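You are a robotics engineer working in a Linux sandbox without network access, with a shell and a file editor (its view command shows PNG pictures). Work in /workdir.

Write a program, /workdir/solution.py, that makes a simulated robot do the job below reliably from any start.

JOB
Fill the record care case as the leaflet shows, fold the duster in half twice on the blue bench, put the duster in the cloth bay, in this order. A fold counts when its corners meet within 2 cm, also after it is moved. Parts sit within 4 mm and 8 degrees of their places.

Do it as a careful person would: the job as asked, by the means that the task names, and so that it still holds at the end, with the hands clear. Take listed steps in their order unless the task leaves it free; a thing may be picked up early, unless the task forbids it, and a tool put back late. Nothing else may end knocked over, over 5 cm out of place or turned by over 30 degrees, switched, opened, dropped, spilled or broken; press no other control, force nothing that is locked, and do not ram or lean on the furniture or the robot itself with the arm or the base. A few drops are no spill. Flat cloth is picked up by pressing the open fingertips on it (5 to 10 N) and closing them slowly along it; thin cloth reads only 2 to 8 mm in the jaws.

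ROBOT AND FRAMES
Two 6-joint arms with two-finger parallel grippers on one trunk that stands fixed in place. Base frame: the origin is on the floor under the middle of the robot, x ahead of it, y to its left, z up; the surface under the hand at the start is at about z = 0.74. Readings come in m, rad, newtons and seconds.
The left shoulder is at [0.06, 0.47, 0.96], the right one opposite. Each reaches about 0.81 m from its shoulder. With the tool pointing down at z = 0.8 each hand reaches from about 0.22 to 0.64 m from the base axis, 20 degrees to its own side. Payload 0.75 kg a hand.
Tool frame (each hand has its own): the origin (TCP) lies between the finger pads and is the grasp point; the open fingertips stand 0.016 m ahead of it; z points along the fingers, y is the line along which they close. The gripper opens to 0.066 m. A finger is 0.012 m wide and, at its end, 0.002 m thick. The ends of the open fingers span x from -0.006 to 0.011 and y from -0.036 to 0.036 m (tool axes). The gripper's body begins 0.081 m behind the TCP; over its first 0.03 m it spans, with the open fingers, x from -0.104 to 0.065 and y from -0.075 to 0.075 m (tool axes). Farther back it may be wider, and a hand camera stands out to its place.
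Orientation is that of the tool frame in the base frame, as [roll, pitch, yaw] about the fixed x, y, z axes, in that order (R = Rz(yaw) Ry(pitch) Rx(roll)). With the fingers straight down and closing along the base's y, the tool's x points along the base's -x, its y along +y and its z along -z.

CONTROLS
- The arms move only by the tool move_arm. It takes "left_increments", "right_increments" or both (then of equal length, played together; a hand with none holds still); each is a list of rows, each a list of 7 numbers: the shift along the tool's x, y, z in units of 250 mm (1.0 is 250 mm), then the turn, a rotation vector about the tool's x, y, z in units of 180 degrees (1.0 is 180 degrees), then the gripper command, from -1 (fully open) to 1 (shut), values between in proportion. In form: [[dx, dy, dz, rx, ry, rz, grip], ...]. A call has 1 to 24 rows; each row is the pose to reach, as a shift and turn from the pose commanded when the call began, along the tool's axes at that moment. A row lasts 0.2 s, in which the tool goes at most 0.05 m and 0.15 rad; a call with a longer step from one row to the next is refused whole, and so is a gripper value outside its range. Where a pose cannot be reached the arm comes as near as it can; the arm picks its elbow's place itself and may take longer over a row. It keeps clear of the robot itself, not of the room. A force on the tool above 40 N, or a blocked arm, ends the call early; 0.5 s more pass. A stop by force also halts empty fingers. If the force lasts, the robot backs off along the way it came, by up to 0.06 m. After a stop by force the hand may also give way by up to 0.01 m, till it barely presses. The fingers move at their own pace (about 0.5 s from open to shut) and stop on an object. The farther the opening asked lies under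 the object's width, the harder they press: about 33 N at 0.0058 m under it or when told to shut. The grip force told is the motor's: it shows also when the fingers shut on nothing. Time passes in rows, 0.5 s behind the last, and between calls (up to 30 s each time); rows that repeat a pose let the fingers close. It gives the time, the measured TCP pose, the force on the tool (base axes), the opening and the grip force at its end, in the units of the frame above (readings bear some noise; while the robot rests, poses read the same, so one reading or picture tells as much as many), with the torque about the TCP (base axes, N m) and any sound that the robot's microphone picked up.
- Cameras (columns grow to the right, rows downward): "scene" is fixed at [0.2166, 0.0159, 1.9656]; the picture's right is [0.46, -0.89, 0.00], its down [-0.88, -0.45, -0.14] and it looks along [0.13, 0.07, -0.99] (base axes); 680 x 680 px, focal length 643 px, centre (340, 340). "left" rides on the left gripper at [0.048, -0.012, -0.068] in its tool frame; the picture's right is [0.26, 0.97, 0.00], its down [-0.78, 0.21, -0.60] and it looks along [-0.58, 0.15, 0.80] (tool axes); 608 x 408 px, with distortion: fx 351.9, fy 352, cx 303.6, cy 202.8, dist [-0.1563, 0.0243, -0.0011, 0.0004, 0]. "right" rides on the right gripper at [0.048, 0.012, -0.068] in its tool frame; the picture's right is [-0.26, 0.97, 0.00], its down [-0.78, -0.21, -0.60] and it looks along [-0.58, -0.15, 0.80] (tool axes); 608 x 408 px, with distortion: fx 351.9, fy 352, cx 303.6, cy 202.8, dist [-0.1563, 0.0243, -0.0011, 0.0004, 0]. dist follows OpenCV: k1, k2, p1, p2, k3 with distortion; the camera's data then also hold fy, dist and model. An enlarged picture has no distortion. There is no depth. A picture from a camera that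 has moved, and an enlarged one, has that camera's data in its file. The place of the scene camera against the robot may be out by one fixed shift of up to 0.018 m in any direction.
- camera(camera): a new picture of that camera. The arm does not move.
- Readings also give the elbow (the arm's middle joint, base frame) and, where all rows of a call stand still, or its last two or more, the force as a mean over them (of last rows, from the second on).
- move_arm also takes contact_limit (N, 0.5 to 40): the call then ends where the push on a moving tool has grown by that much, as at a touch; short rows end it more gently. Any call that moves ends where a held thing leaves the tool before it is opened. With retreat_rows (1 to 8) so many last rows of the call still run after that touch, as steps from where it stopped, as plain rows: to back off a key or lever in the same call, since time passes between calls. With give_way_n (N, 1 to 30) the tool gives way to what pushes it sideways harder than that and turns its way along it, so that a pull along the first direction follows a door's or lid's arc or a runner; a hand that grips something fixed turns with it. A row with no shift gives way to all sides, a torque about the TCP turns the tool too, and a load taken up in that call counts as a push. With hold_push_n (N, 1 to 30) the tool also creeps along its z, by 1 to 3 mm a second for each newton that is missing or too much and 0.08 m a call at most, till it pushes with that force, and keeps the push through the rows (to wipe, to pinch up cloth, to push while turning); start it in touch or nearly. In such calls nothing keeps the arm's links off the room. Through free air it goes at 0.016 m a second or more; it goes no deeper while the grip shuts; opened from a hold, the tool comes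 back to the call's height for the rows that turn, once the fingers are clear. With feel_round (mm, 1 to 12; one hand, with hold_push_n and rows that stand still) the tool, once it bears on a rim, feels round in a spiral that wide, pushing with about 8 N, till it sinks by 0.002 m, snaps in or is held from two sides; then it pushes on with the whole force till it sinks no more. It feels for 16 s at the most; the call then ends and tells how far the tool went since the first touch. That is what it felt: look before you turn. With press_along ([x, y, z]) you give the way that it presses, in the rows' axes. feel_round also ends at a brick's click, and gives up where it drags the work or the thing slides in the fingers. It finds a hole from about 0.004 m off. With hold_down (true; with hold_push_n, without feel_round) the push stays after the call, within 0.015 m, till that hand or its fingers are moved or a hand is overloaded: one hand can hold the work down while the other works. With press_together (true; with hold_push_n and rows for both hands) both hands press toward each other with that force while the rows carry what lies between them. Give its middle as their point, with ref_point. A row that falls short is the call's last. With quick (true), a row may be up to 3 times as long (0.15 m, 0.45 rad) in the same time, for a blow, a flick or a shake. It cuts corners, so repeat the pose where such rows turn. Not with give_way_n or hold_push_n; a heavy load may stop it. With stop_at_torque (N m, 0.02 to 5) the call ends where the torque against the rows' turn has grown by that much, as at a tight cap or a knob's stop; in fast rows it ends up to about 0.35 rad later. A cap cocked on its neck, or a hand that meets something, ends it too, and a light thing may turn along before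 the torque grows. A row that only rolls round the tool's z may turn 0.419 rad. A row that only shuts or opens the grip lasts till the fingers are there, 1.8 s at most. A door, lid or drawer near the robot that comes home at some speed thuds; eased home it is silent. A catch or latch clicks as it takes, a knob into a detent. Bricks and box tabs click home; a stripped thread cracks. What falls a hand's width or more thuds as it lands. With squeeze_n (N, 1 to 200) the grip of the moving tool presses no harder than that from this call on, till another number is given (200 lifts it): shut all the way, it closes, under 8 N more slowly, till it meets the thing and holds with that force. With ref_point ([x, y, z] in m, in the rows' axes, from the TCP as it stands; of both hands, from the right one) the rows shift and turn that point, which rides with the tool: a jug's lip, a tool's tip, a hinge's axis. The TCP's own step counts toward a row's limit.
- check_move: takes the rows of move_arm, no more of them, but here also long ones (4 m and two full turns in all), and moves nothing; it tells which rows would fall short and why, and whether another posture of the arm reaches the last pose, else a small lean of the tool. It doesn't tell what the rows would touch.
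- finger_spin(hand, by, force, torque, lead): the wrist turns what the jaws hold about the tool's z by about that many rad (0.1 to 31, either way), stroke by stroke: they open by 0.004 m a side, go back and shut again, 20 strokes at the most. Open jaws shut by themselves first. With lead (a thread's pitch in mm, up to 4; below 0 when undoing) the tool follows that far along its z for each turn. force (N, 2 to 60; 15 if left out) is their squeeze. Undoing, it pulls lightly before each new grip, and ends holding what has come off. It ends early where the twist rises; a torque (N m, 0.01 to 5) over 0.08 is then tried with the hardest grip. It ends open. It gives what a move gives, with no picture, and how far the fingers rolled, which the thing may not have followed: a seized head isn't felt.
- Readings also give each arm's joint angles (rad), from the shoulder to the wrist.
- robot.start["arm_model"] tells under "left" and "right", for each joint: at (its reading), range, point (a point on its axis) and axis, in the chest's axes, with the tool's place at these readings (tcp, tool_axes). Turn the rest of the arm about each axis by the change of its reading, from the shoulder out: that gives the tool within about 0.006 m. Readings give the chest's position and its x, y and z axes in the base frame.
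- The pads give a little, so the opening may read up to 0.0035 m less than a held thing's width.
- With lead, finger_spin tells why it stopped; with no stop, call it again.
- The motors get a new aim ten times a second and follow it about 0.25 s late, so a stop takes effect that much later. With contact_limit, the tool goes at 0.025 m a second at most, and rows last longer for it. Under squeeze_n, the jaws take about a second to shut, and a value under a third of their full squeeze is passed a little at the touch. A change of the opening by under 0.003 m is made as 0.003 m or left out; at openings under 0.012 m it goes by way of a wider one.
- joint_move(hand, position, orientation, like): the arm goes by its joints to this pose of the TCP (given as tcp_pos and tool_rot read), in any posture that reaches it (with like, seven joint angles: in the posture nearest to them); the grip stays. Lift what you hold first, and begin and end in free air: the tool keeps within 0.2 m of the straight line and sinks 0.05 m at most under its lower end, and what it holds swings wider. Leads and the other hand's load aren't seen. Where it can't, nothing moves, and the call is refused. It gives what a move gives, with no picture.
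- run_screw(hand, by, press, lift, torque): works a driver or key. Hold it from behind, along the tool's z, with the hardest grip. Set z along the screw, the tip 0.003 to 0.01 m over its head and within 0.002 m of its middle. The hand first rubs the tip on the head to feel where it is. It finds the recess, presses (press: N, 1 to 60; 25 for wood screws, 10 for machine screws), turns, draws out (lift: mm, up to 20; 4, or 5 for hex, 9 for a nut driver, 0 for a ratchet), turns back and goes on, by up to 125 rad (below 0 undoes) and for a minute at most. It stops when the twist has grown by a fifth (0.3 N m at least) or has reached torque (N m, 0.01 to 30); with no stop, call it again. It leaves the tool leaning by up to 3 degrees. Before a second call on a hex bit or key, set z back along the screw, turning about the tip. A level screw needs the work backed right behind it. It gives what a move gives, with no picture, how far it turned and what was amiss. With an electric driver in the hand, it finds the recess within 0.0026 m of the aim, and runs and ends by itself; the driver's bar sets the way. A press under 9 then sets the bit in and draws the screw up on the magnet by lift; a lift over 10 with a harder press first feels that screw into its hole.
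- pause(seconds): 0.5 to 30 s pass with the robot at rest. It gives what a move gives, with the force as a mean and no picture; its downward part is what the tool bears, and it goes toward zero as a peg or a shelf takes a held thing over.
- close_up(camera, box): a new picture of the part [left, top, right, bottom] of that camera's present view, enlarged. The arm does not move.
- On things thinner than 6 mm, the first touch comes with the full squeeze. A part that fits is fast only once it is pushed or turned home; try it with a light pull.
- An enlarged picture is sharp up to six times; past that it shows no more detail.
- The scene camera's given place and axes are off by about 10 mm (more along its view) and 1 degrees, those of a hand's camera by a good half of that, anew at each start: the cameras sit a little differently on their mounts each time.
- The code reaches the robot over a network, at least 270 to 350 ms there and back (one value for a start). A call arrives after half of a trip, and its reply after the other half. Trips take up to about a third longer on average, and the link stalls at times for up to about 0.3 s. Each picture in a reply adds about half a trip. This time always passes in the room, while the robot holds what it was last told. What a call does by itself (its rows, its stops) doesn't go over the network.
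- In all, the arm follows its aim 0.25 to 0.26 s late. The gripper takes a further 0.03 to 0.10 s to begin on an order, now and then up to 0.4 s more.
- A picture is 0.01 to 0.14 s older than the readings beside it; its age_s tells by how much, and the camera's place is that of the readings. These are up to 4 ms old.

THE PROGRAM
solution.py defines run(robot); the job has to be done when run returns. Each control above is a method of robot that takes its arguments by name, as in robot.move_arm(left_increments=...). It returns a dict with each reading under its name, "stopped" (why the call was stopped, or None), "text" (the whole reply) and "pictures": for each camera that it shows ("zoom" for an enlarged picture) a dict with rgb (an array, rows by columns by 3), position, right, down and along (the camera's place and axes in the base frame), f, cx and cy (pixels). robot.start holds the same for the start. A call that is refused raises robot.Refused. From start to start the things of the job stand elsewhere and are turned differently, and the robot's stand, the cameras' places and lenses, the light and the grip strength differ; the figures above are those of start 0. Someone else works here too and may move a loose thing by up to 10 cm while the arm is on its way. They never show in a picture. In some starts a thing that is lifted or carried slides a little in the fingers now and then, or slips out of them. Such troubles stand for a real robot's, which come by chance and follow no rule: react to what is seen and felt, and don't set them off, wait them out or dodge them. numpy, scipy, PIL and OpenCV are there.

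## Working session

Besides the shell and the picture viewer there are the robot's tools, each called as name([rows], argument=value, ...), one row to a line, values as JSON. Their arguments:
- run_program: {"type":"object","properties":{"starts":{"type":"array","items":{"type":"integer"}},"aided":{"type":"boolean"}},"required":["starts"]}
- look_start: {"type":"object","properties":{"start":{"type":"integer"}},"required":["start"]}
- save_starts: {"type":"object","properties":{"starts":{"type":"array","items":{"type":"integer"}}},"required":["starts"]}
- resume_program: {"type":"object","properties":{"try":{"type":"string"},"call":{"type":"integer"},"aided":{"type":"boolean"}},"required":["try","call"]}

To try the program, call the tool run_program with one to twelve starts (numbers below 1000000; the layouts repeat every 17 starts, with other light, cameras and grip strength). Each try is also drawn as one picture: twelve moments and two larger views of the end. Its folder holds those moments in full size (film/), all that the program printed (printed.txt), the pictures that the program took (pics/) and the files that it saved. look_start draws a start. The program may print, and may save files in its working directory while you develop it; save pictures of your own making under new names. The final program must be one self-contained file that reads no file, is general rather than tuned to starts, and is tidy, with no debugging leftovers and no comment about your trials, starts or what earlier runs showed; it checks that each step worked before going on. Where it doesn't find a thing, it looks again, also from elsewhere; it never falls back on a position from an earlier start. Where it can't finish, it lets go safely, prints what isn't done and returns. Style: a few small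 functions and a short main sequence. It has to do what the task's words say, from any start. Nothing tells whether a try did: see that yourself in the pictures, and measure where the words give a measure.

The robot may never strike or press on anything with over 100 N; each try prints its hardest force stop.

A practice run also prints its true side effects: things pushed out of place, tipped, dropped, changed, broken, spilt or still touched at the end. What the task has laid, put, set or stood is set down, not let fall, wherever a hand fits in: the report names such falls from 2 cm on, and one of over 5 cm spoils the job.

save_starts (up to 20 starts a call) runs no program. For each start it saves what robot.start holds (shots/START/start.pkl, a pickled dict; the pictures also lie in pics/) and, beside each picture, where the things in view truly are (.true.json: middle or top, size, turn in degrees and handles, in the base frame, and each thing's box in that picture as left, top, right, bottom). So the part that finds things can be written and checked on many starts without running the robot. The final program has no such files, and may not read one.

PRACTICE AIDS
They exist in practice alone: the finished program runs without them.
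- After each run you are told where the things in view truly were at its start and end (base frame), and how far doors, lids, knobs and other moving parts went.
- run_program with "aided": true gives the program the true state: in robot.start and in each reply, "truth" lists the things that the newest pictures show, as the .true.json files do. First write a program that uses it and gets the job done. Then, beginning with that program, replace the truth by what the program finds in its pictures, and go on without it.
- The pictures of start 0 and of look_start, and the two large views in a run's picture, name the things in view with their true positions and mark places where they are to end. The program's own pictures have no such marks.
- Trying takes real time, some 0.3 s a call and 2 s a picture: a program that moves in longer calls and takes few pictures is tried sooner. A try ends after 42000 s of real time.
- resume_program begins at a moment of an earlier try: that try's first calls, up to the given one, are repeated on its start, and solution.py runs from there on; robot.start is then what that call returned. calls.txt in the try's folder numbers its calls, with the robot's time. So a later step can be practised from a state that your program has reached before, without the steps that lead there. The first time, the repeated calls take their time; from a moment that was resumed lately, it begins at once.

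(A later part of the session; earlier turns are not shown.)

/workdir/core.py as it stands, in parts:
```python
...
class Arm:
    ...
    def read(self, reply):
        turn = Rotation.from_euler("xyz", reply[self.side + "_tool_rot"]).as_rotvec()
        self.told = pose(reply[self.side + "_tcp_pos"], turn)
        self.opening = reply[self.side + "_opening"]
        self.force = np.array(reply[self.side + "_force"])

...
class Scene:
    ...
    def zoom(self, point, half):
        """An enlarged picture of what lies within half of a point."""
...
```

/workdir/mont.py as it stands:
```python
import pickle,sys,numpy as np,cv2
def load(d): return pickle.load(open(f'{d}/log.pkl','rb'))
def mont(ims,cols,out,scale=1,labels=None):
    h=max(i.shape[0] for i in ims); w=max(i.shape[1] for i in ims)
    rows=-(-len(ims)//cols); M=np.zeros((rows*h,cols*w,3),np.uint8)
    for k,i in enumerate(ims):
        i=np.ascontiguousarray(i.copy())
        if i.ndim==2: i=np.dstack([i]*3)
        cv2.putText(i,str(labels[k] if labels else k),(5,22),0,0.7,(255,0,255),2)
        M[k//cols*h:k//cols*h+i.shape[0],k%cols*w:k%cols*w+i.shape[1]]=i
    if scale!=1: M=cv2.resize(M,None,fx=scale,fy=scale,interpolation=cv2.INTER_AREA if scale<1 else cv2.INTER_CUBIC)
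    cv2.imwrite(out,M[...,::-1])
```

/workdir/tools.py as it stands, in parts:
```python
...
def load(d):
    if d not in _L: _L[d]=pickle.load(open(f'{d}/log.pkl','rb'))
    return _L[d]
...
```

View /workdir/v/a.png

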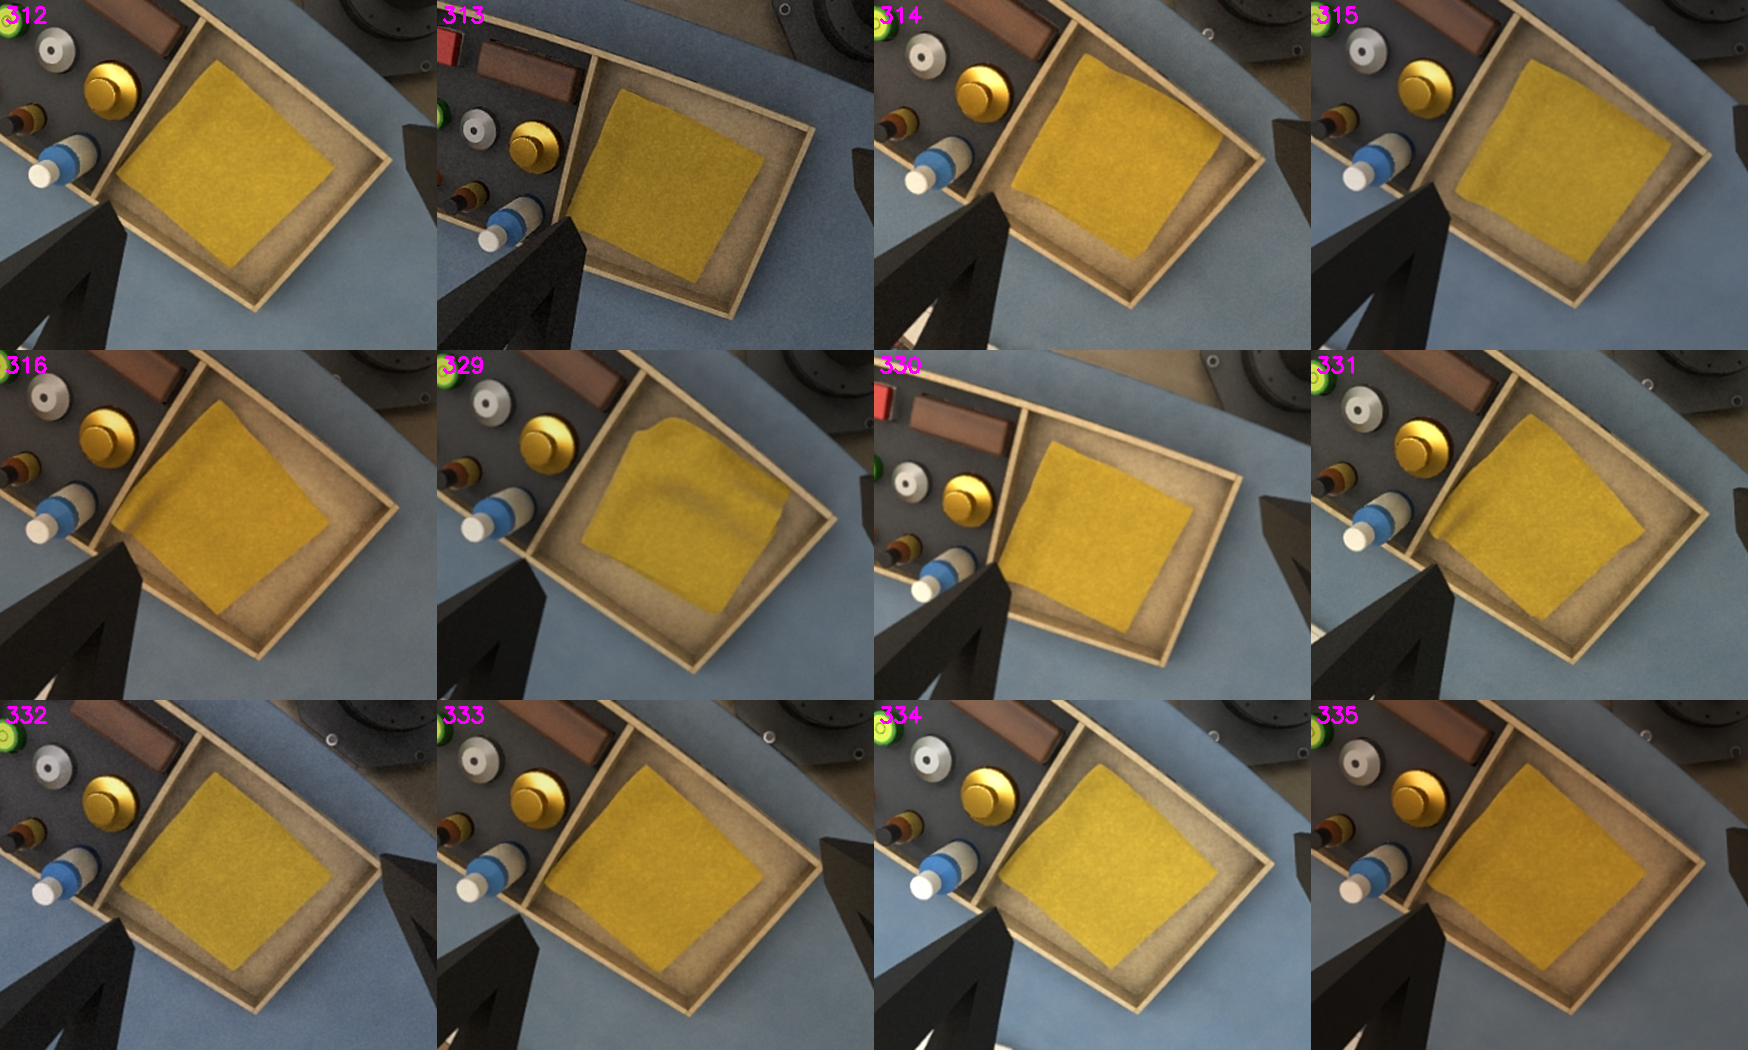

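```bash
cd /workdir && cat > pv.py <<'E'
from tools import *
import json
def crop(f,P,half=0.035):
    c=json.load(open(f[:-4]+'.json'))
    pos,r,dn,al=[np.array(c[k]) for k in('position','right','down','along')]
    v=np.array(P)-pos; z=v@al
    if z<0.05: return None
    fl=c.get('f',c.get('fx'))
    u=c['cx']+fl*(v@r)/z; w=c['cy']+fl*(v@dn)/z; h=int(fl*half/z*1.5)
    im=cv2.imread(f)[...,::-1]
    if not(h*.5<u<im.shape[1]-h*.5 and h*.5<w<im.shape[0]-h*.5): return None
    im=cv2.copyMakeBorder(im,h,h,h,h,cv2.BORDER_CONSTANT)
    return fl/z,cv2.resize(im[int(w):int(w)+2*h,int(u):int(u)+2*h],(300,300),interpolation=cv2.INTER_CUBIC)
ims=[];lab=[]
for d in ['runs/204_start235','runs/225_start314','runs/225_start333','runs/225_start316']:
    fs=sorted(glob.glob(d+'/pics/*.png'),key=lambda f:int(os.path.basename(f).split('_')[0]))
    got=[]
    for f in fs:
        n=int(os.path.basename(f).split('_')[0])
        if n<175: continue
        c=crop(f,[0.335,-0.308,0.77])
        if c and c[0]>1000: got.append((n,c))
    got=sorted(sorted(got,key=lambda g:-g[1][0])[:10],key=lambda g:g[0])[::2][:5]
    while len(got)<5: got.append((0,(0,np.zeros((300,300,3),np.uint8))))
    for n,c in got: ims.append(c[1]); lab.append(d.split('start')[-1]+':'+str(n))
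mont(ims,5,'v/b.png',labels=lab,scale=1)
E
python3 pv.py; ls v | grep -i leaf; find . -iname "*leaf*" -not -path "./runs/*" | head
python3 - <<'E'
import numpy as np, itertools
C={312:[[0.49,-0.018,0.747],[0.485,-0.015,0.749],[0.487,-0.014,0.748],[0.488,-0.015,0.747]],
313:[[0.488,-0.219,0.747],[0.485,-0.219,0.749],[0.487,-0.217,0.748],[0.487,-0.218,0.747]],
314:[[0.463,0.003,0.747],[0.447,0.006,0.75],[0.448,0.006,0.749],[0.458,0.004,0.747]],
315:[[0.467,0.012,0.747],[0.462,0.011,0.75],[0.463,0.015,0.748],[0.466,0.013,0.747]],
316:[[0.494,-0.033,0.747],[0.493,-0.033,0.75],[0.495,-0.03,0.749],[0.494,-0.032,0.748]],
329:[[0.447,0.011,0.747],[0.436,0.007,0.75],[0.437,0.014,0.749],[0.444,0.012,0.747]],
330:[[0.491,-0.222,0.747],[0.488,-0.221,0.749],[0.489,-0.218,0.748],[0.489,-0.219,0.747]],
331:[[0.492,-0.03,0.747],[0.491,-0.033,0.75],[0.491,-0.021,0.748],[0.489,-0.021,0.747]],
332:[[0.485,-0.015,0.747],[0.482,-0.015,0.75],[0.483,-0.014,0.748],[0.483,-0.014,0.747]],
333:[[0.493,-0.024,0.747],[0.486,-0.021,0.749],[0.489,-0.02,0.748],[0.49,-0.022,0.747]],
334:[[0.485,-0.021,0.747],[0.483,-0.021,0.75],[0.485,-0.018,0.748],[0.485,-0.018,0.747]],
335:[[0.489,-0.021,0.747],[0.485,-0.019,0.749],[0.487,-0.018,0.748],[0.488,-0.019,0.747]]}
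print({k:round(1000*max(np.linalg.norm(np.subtract(a,b)) for a,b in itertools.combinations(v,2))) for k,v in C.items()})
E
```

```text
{312: 6, 313: 4, 314: 17, 315: 6, 316: 4, 329: 12, 330: 5, 331: 13, 332: 4, 333: 8, 334: 5, 335: 5}
```

View /workdir/v/b.png

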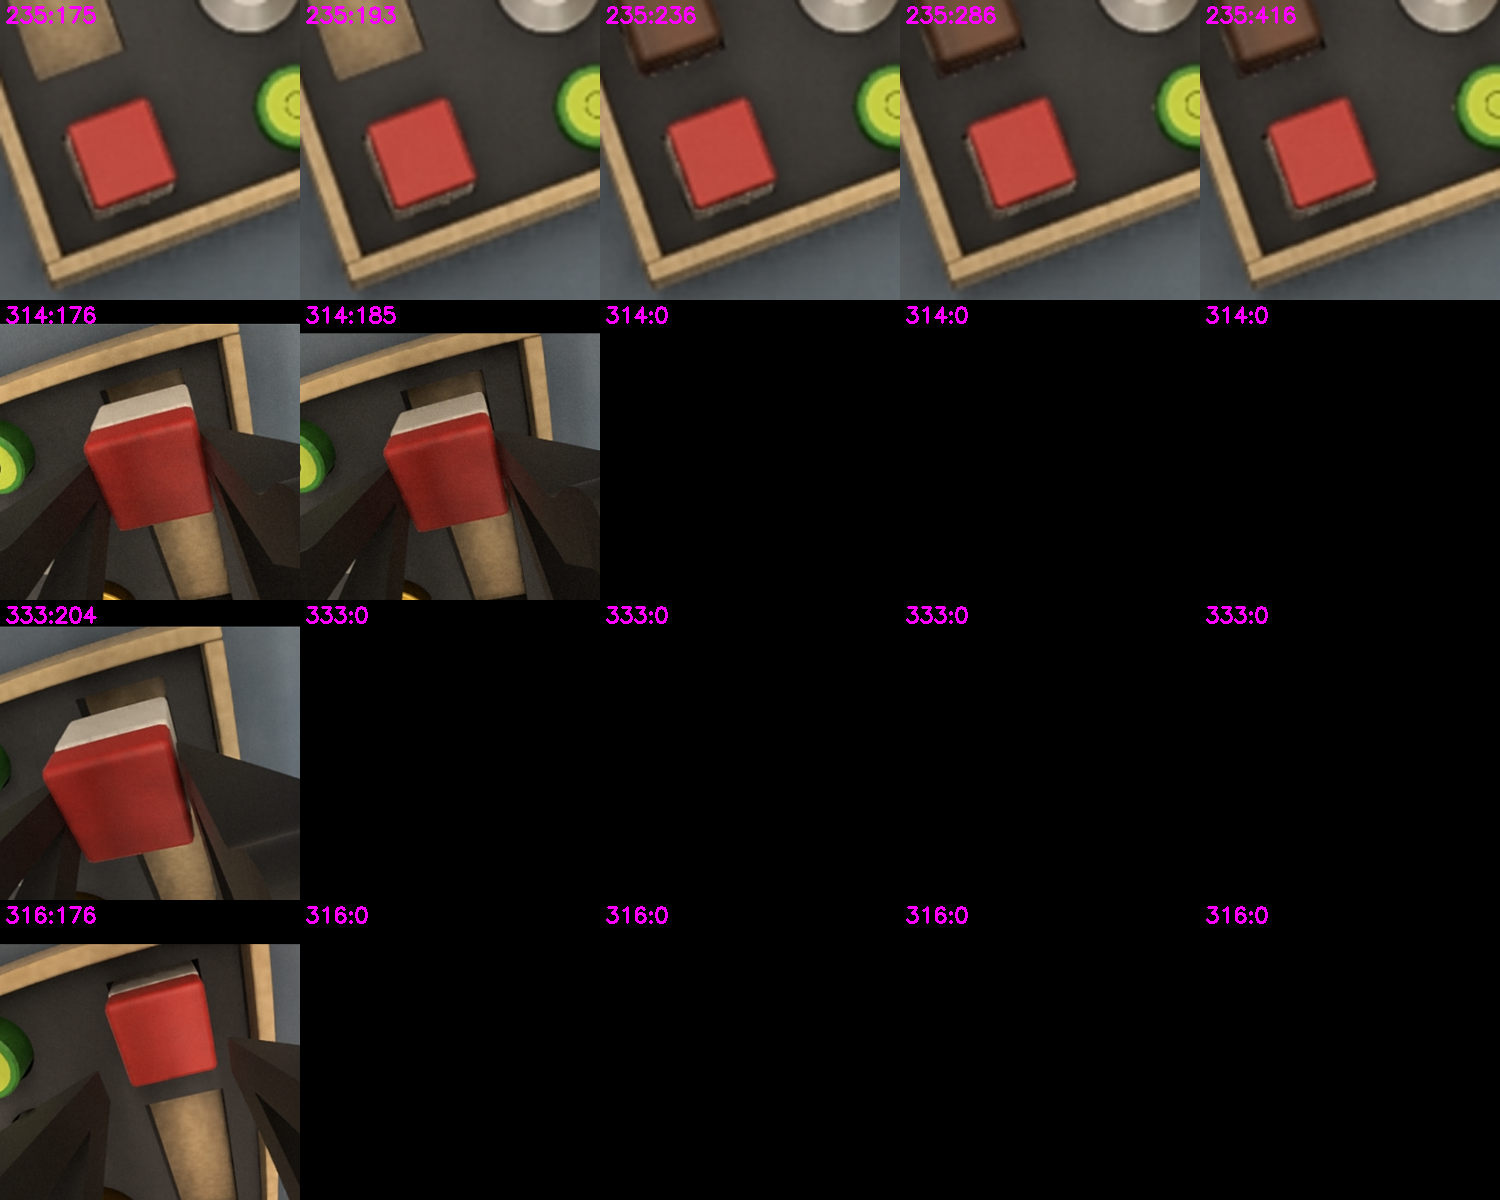

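```bash
cd /workdir && grep -n -i "symm\|quarter\|pi / 2\|\.turns\|\.ways" solution.py | cut -c1-190 | head -40; sed -n 372,402p solution.py
```

```text
19:QUARTER_TURN = np.pi / 2
107:        count = 4 * int(np.ceil(radius * np.pi / 2 / spacing))
322:        self.symmetry = 24 if self.round else 4 if core[0] == core[1] else 2
395:        tips = [(0, 0, 0)] if upright else [(tip, 0, 0) for tip in (np.pi / 2, 0.55, 1.1, 2, np.pi)] + [(0, 0.4, 0)] * self.long
398:            span = 2 * np.pi if abs(T[2, 2]) < 0.99 else 2 * np.pi / self.symmetry
835:        return self.case @ flat(*POCKETS[part.name][0], FLOOR, np.pi / 2)
841:        return np.linalg.norm(off[:3, 3]) < 0.0035 and off[2, 2] > UPRIGHT and (part.round or np.cos(part.symmetry * heading(off)) > 0.85)
993:    """By how many quarter turns a long part has rolled over about its length."""
994:    return round(np.arctan2(place[2, 1], place[2, 2]) / QUARTER_TURN) if part.long and abs(place[2, 0]) < 0.7 else 0
1012:    place = scene.places[part] @ about(part.middle, (-over * QUARTER_TURN, 0, 0))
1020:    for arm, turn, along, skew, roll, sign in product(arms, range(part.symmetry), alongs, skews, rolls, (1, -1)[:1 + lying(place)]):
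1021:        yaw, known = 2 * np.pi * turn / part.symmetry, len(found)
1084:    rolls = [(0, over * QUARTER_TURN - 0.92 * np.sign(over)), (2, over * QUARTER_TURN)] if over else [(0, 0)]
1094:                stance = pose(spot, (0, 0, bearing(spot - shoulder) - np.pi / 2))
1112:    pockets = [(0, T) for T in turned(scene.pocket(part), part.symmetry)]
1179:    rest = flat(*middle[:2], support(scene.case, middle), heading(T)) @ part.tipped((heel(part, T) * QUARTER_TURN, 0, 0))
1189:        rolls = QUARTER_TURN * np.array([(0, 0, 0), (1, 0, 0), (2, 0, 0), (3, 0, 0), (0, 1, 0), (0, 3, 0)])
1309:    turn, step = heading(inv(goal) @ T), 2 * np.pi / part.symmetry
1506:    yaw = bearing(T[:3, 1] - T[:3, 2] * T[2, 1] / T[2, 2]) - QUARTER_TURN
1666:    (-0.03, 0.061, 0.15, QUARTER_TURN, 0.5, 0.2), (-0.03, 0.061, 0.04, QUARTER_TURN, 0.5, 0.4),
1667:    (0.02, 0.061, 0.012, QUARTER_TURN, 0.5, 0.3), (0.15, 0.061, 0.005, QUARTER_TURN, 0.5, 0.3)])
1682:    askew = abs(edge_touch(corners, 0, 0)[3] - QUARTER_TURN)
1687:    start = edge_touch(corners, int(np.round(bearing(outward) / QUARTER_TURN) + 1) % 4, 0.04)
1699:    hold = np.r_[edge_touch(corners, 3, 0.05)[:3], bearing(away) + QUARTER_TURN, 0.5, 0]
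1723:    lifted = {arm: present_touch(arm, QUARTER_TURN) + (0, 0, 0.15, 0, 0, 0) for arm in (right, left)}
1791:    """Whether the hand's camera shows the duster inside the bay, no larger than a neat quarter."""
        seen = self.unhidden((start + end) / 2, eye) & (np.linalg.norm(end - start, axis=1) > 0.0005)
        return (start + end)[seen] / 2, unit(end - start)[seen]

    def spots(self, eye, count):
        """Points spread evenly over what the eye sees of it, and their paints."""
        middles = ((self.mesh[:-1] + np.roll(self.mesh, -1, 1)[1:]) / 2).reshape(-1, 3)
        area = np.cumsum(np.maximum(self.faces(eye).ravel(), 0) * self.unhidden(middles, eye))
        chosen = np.searchsorted(area, (np.arange(count) + 0.5) / count * area[-1])
        return middles[chosen], self.paints[chosen // self.mesh.shape[1]]

    def halo(self, eye):
        """Points that the eye sees just beside it."""
        turns, points = np.linspace(0, 2 * np.pi, 16, endpoint=False), self.mesh.reshape(-1, 3)
        aside = np.c_[np.cos(turns), np.sin(turns)] @ np.linalg.svd([eye - self.middle])[2][1:]
        return points[(points @ aside.T).argmax(0)] + 0.004 * aside

    def tipped(self, turn):
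        """Its pose when turned so on a level surface, with its middle over the origin."""
        T = pose(turn=turn) @ pose(-self.middle)
        return raised(T, -apply(T, self.mesh)[..., 2].min())

    def stances(self, upright):
        """The ways it can stand, or else lie or lean."""
        tips = [(0, 0, 0)] if upright else [(tip, 0, 0) for tip in (np.pi / 2, 0.55, 1.1, 2, np.pi)] + [(0, 0.4, 0)] * self.long
        for tip in tips:
            T = self.tipped(tip)
            span = 2 * np.pi if abs(T[2, 2]) < 0.99 else 2 * np.pi / self.symmetry
            yield from (flat(0, 0, 0, yaw) @ T for yaw in np.arange(0, span, np.pi / 12))


PARTS = [  # in the order of the leaflet
```

```bash
cd /workdir && ls -la --time-style=full-iso runs | head -14; for d in runs/00[1-4]_*; do echo $d; ls $d/pics/*.png | wc -l; ls $d/pics | grep zoom.png | head -20 | tr '\n' ' '; echo; done; diff <(cat runs/204_start235/solution.py) <(cat runs/211_start242/solution.py) | head -120
```

```text
total 3060
drwxr-xr-x 758 agent agent 28672 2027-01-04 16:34:29.497923869 +0000 .
drwxr-xr-x  12 agent agent  4096 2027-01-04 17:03:19.705883369 +0000 ..
drwxr-xr-x   3 agent agent  4096 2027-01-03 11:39:41.732947821 +0000 002_start1
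drwxr-xr-x   3 agent agent  4096 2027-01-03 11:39:41.724947821 +0000 003_start11
drwxr-xr-x   2 agent agent  4096 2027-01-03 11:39:41.740947821 +0000 004_start0
drwxr-xr-x   2 agent agent  4096 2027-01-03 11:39:42.108947839 +0000 005_start0
drwxr-xr-x   2 agent agent  4096 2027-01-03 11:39:42.656947865 +0000 005_start3
drwxr-xr-x   2 agent agent  4096 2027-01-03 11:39:42.360947851 +0000 005_start7
drwxr-xr-x   2 agent agent  4096 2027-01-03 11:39:42.048947836 +0000 006_start8
drwxr-xr-x   2 agent agent  4096 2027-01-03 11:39:41.916947830 +0000 007_start1
drwxr-xr-x   2 agent agent  4096 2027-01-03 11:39:41.940947831 +0000 007_start2
drwxr-xr-x   2 agent agent  4096 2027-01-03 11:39:41.880947828 +0000 008_start4
drwxr-xr-x   2 agent agent  4096 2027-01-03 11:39:45.400947996 +0000 009_start7
runs/002_start1
1

runs/003_start11
3
001_zoom.png 003_zoom.png 005_zoom.png 
runs/004_start0
0

1171c1171
<         if match > LIKELY:
---
>         if match > LIKELY and (scene.astray(part) or T[2, 2] < 0.9):
1298c1298
<     if arm.lower(raised(T, DEPTH + 0.01), raised(T, DEPTH - 0.0055))[2] > 0.003:
---
>     if arm.lower(raised(T, DEPTH + 0.01), raised(T, DEPTH - 0.0055))[2] > 0.002:
1636,1637c1636,1637
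<     (0.04, 0.222, 0.052, 0.68, 0.3, 0.3), (0.066, 0.172, 0.052, 0.3, 0.3, 0.3), (0.05, 0.13, 0.042, -0.08, 0.3, 0.2),
<     (0, 0.086, 0.024, -0.45, 0.3, 0.2), (-0.056, 0.026, 0.014, -0.62, 0.3, 0.2)]
---
>     (0.03, 0.222, 0.052, 0.55, 0.3, 0.3), (0.05, 0.172, 0.056, 0.2, 0.3, 0.3), (0.063, 0.1, 0.052, 0, 0.3, 0.2),
>     (0.052, 0.052, 0.042, -0.2, 0.3, 0.2), (0.002, 0.028, 0.026, -0.4, 0.3, 0.2), (-0.056, 0.016, 0.014, -0.5, 0.3, 0.2)]ls: cannot access 'runs/004_start0/pics/*.png': No such file or directory
ls: cannot access 'runs/004_start0/pics': No such file or directory
```

```bash
cd /workdir && cat > pv2.py <<'E'
from tools import *
import json
exec(open('pv.py').read().split('ims=[]')[0])
# the pod as it stands on the bench, seen from all round (bearing in the pod's own frame)
pods={312:(.548,-.225,-54),314:(.62,-.322,-108),315:(.644,-.343,-113),316:(.611,-.318,-96),334:(.611,-.286,-49),335:(.634,-.311,-86)}
ends={312:0,314:90,315:180,316:0,331:90,332:180,333:90,334:0,335:0}
best={}
for s in ends:
    d=f'runs/225_start{s}'
    for f in glob.glob(d+'/pics/*.png'):
        n=int(os.path.basename(f).split('_')[0])
        if n<130 and s in pods: x,y,yaw=pods[s]; P=[x,y,.756]
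        elif n>215: P=[.335,-.308,.765]; yaw=ends[s]
        else: continue
        c=json.load(open(f[:-4]+'.json')); v=np.array(c['position'])-P
        side=np.hypot(*v[:2])/np.linalg.norm(v)
        b=int(round((np.degrees(np.arctan2(v[1],v[0]))-yaw)/45))%8
        fl=c.get('f',c.get('fx'))
        best.setdefault(b,[]).append((side*fl/np.linalg.norm(v),f,P))
ims=[];lab=[]
for b in sorted(best):
    k=0
    for sc,f,P in sorted(best[b],reverse=True):
        r=crop(f,P)
        if r:
            im=r[1].astype(int)
            if ((im[...,0]>1.8*im[...,1])&(im[...,0]>80)).mean()<.03: continue
            ims.append(r[1]); lab.append(f'{b*45} deg'); k+=1
        if k==2: break
mont(ims,6,'v/b.png',labels=lab,scale=1)
E
python3 pv2.py; python3 - <<'E'
import cv2,glob,numpy as np
fs=sorted(glob.glob('/workdir/runs/003_start11/pics/*zoom.png'))
cv2.imwrite('/workdir/v/c.png',np.hstack([cv2.resize(cv2.imread(f),None,fx=650/cv2.imread(f).shape[0],fy=650/cv2.imread(f).shape[0])[:650] for f in fs]))
E
```

```text
(no output)
```

View /workdir/v/b.png

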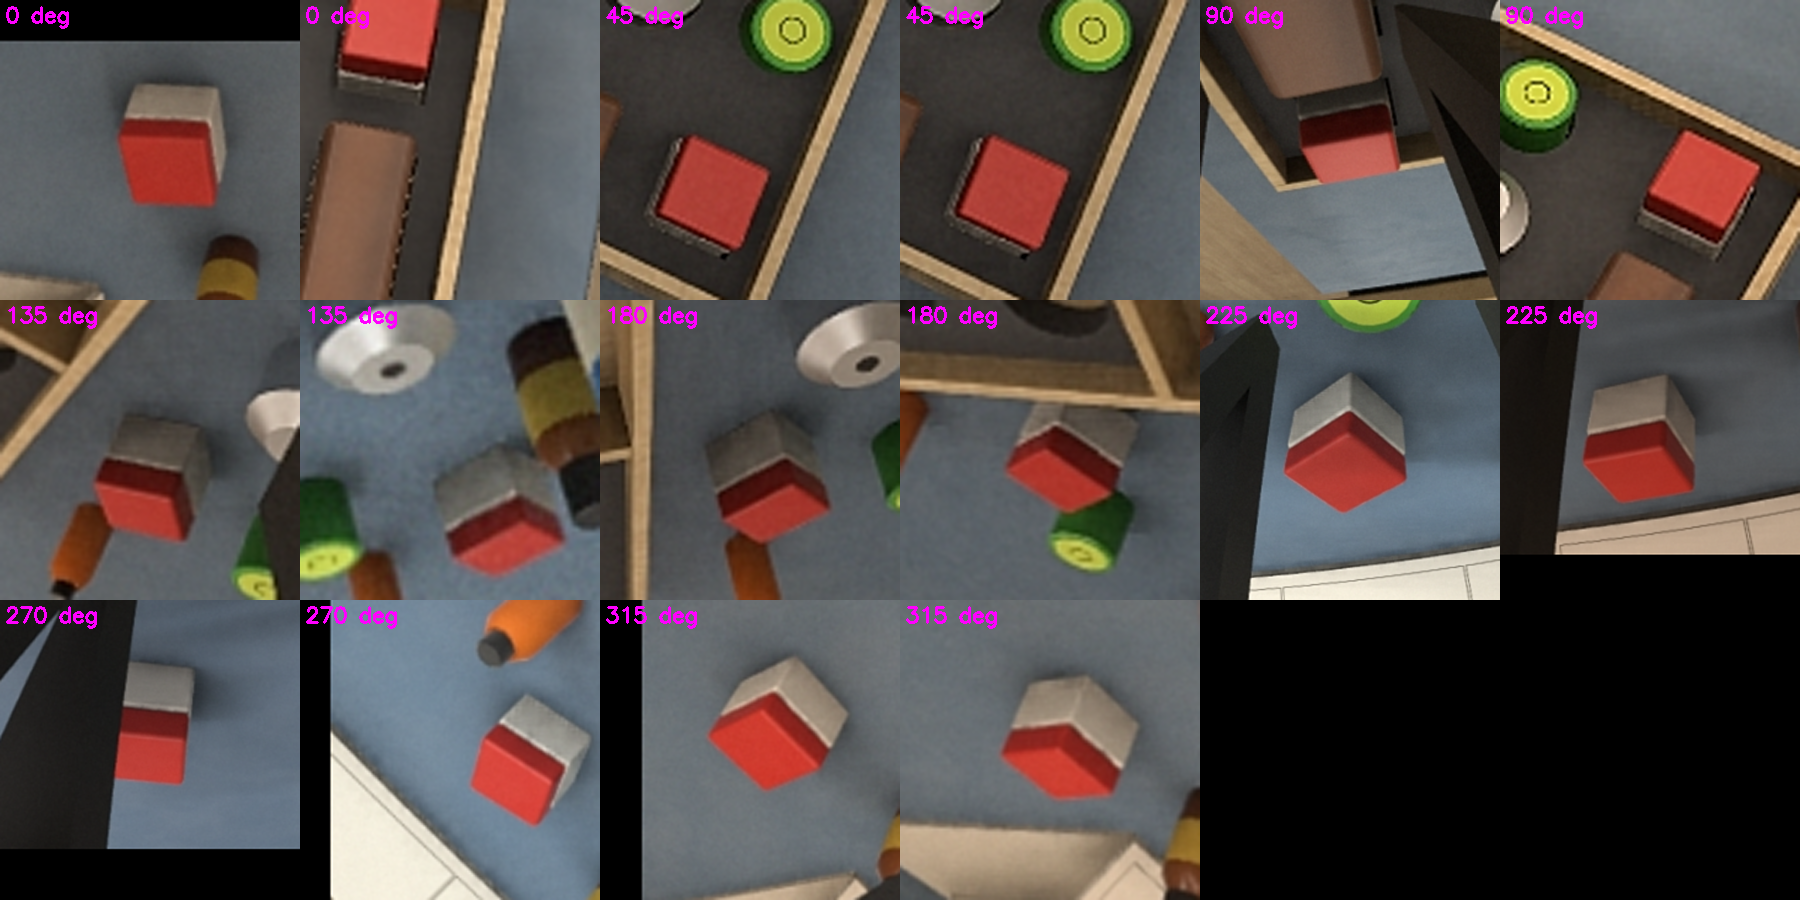

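View /workdir/v/c.png

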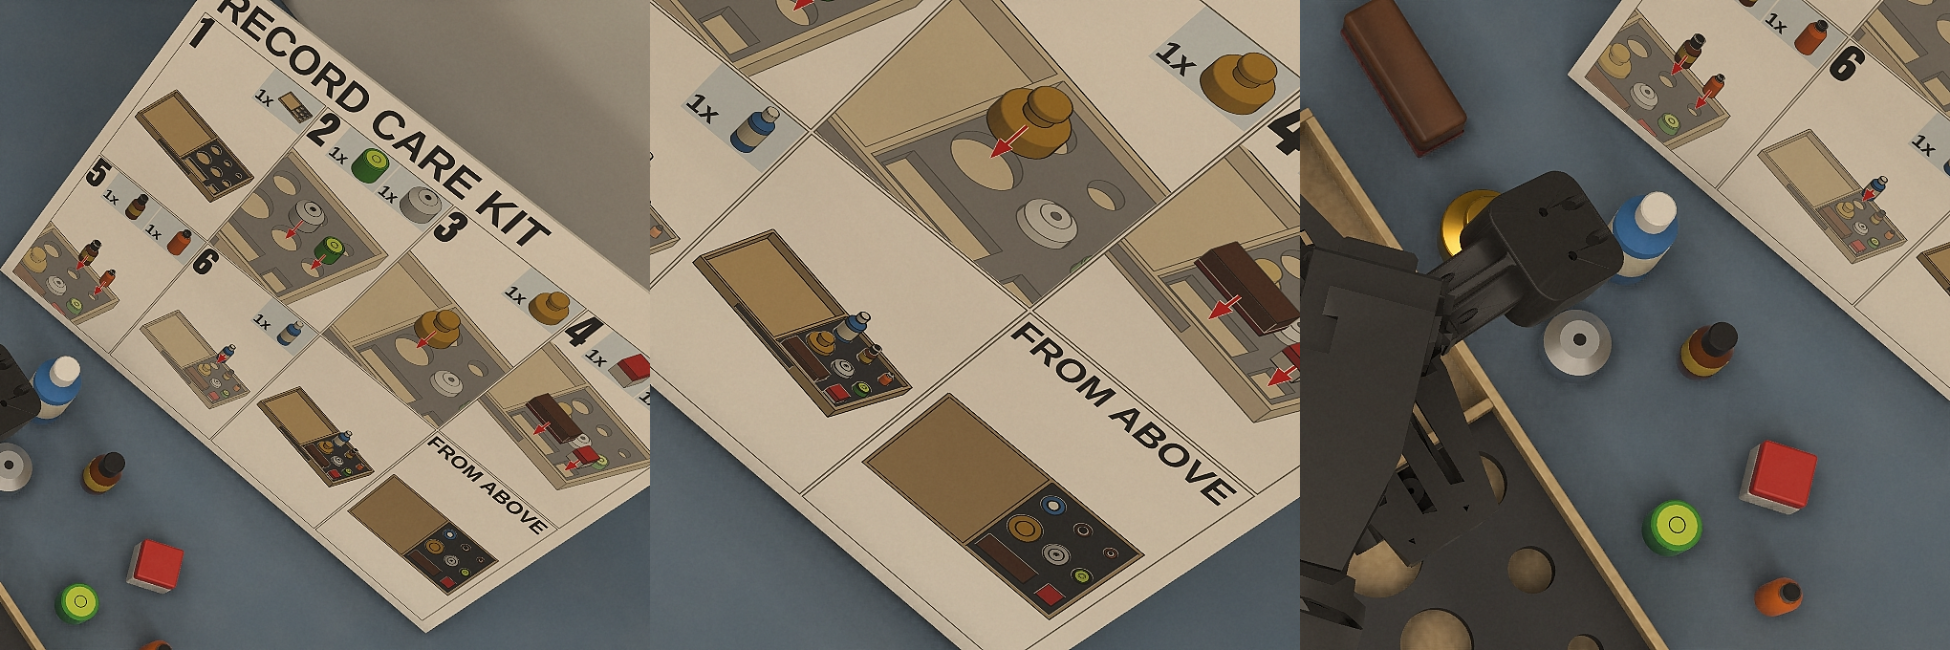

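```bash
cd /workdir; cmp solution.py runs/225_start335/solution.py && cmp solution.py runs/224_start300/solution.py && echo "same file in both batches"; grep -n "^import\|^from" solution.py; grep -n "open(\|pickle\|truth\|imwrite\|np.load" solution.py; grep -n "print(" solution.py
```

```text
same file in both batches
6:from collections import namedtuple
7:from contextlib import suppress
8:from copy import copy
9:from functools import cache
10:from itertools import product
12:import cv2
13:import numpy as np
14:from scipy.optimize import least_squares
15:from scipy.spatial import ConvexHull
16:from scipy.spatial.transform import Rotation
1867:        print("Stopped: %s. Not done: %s." % (trouble, "; ".join(steps)))
```

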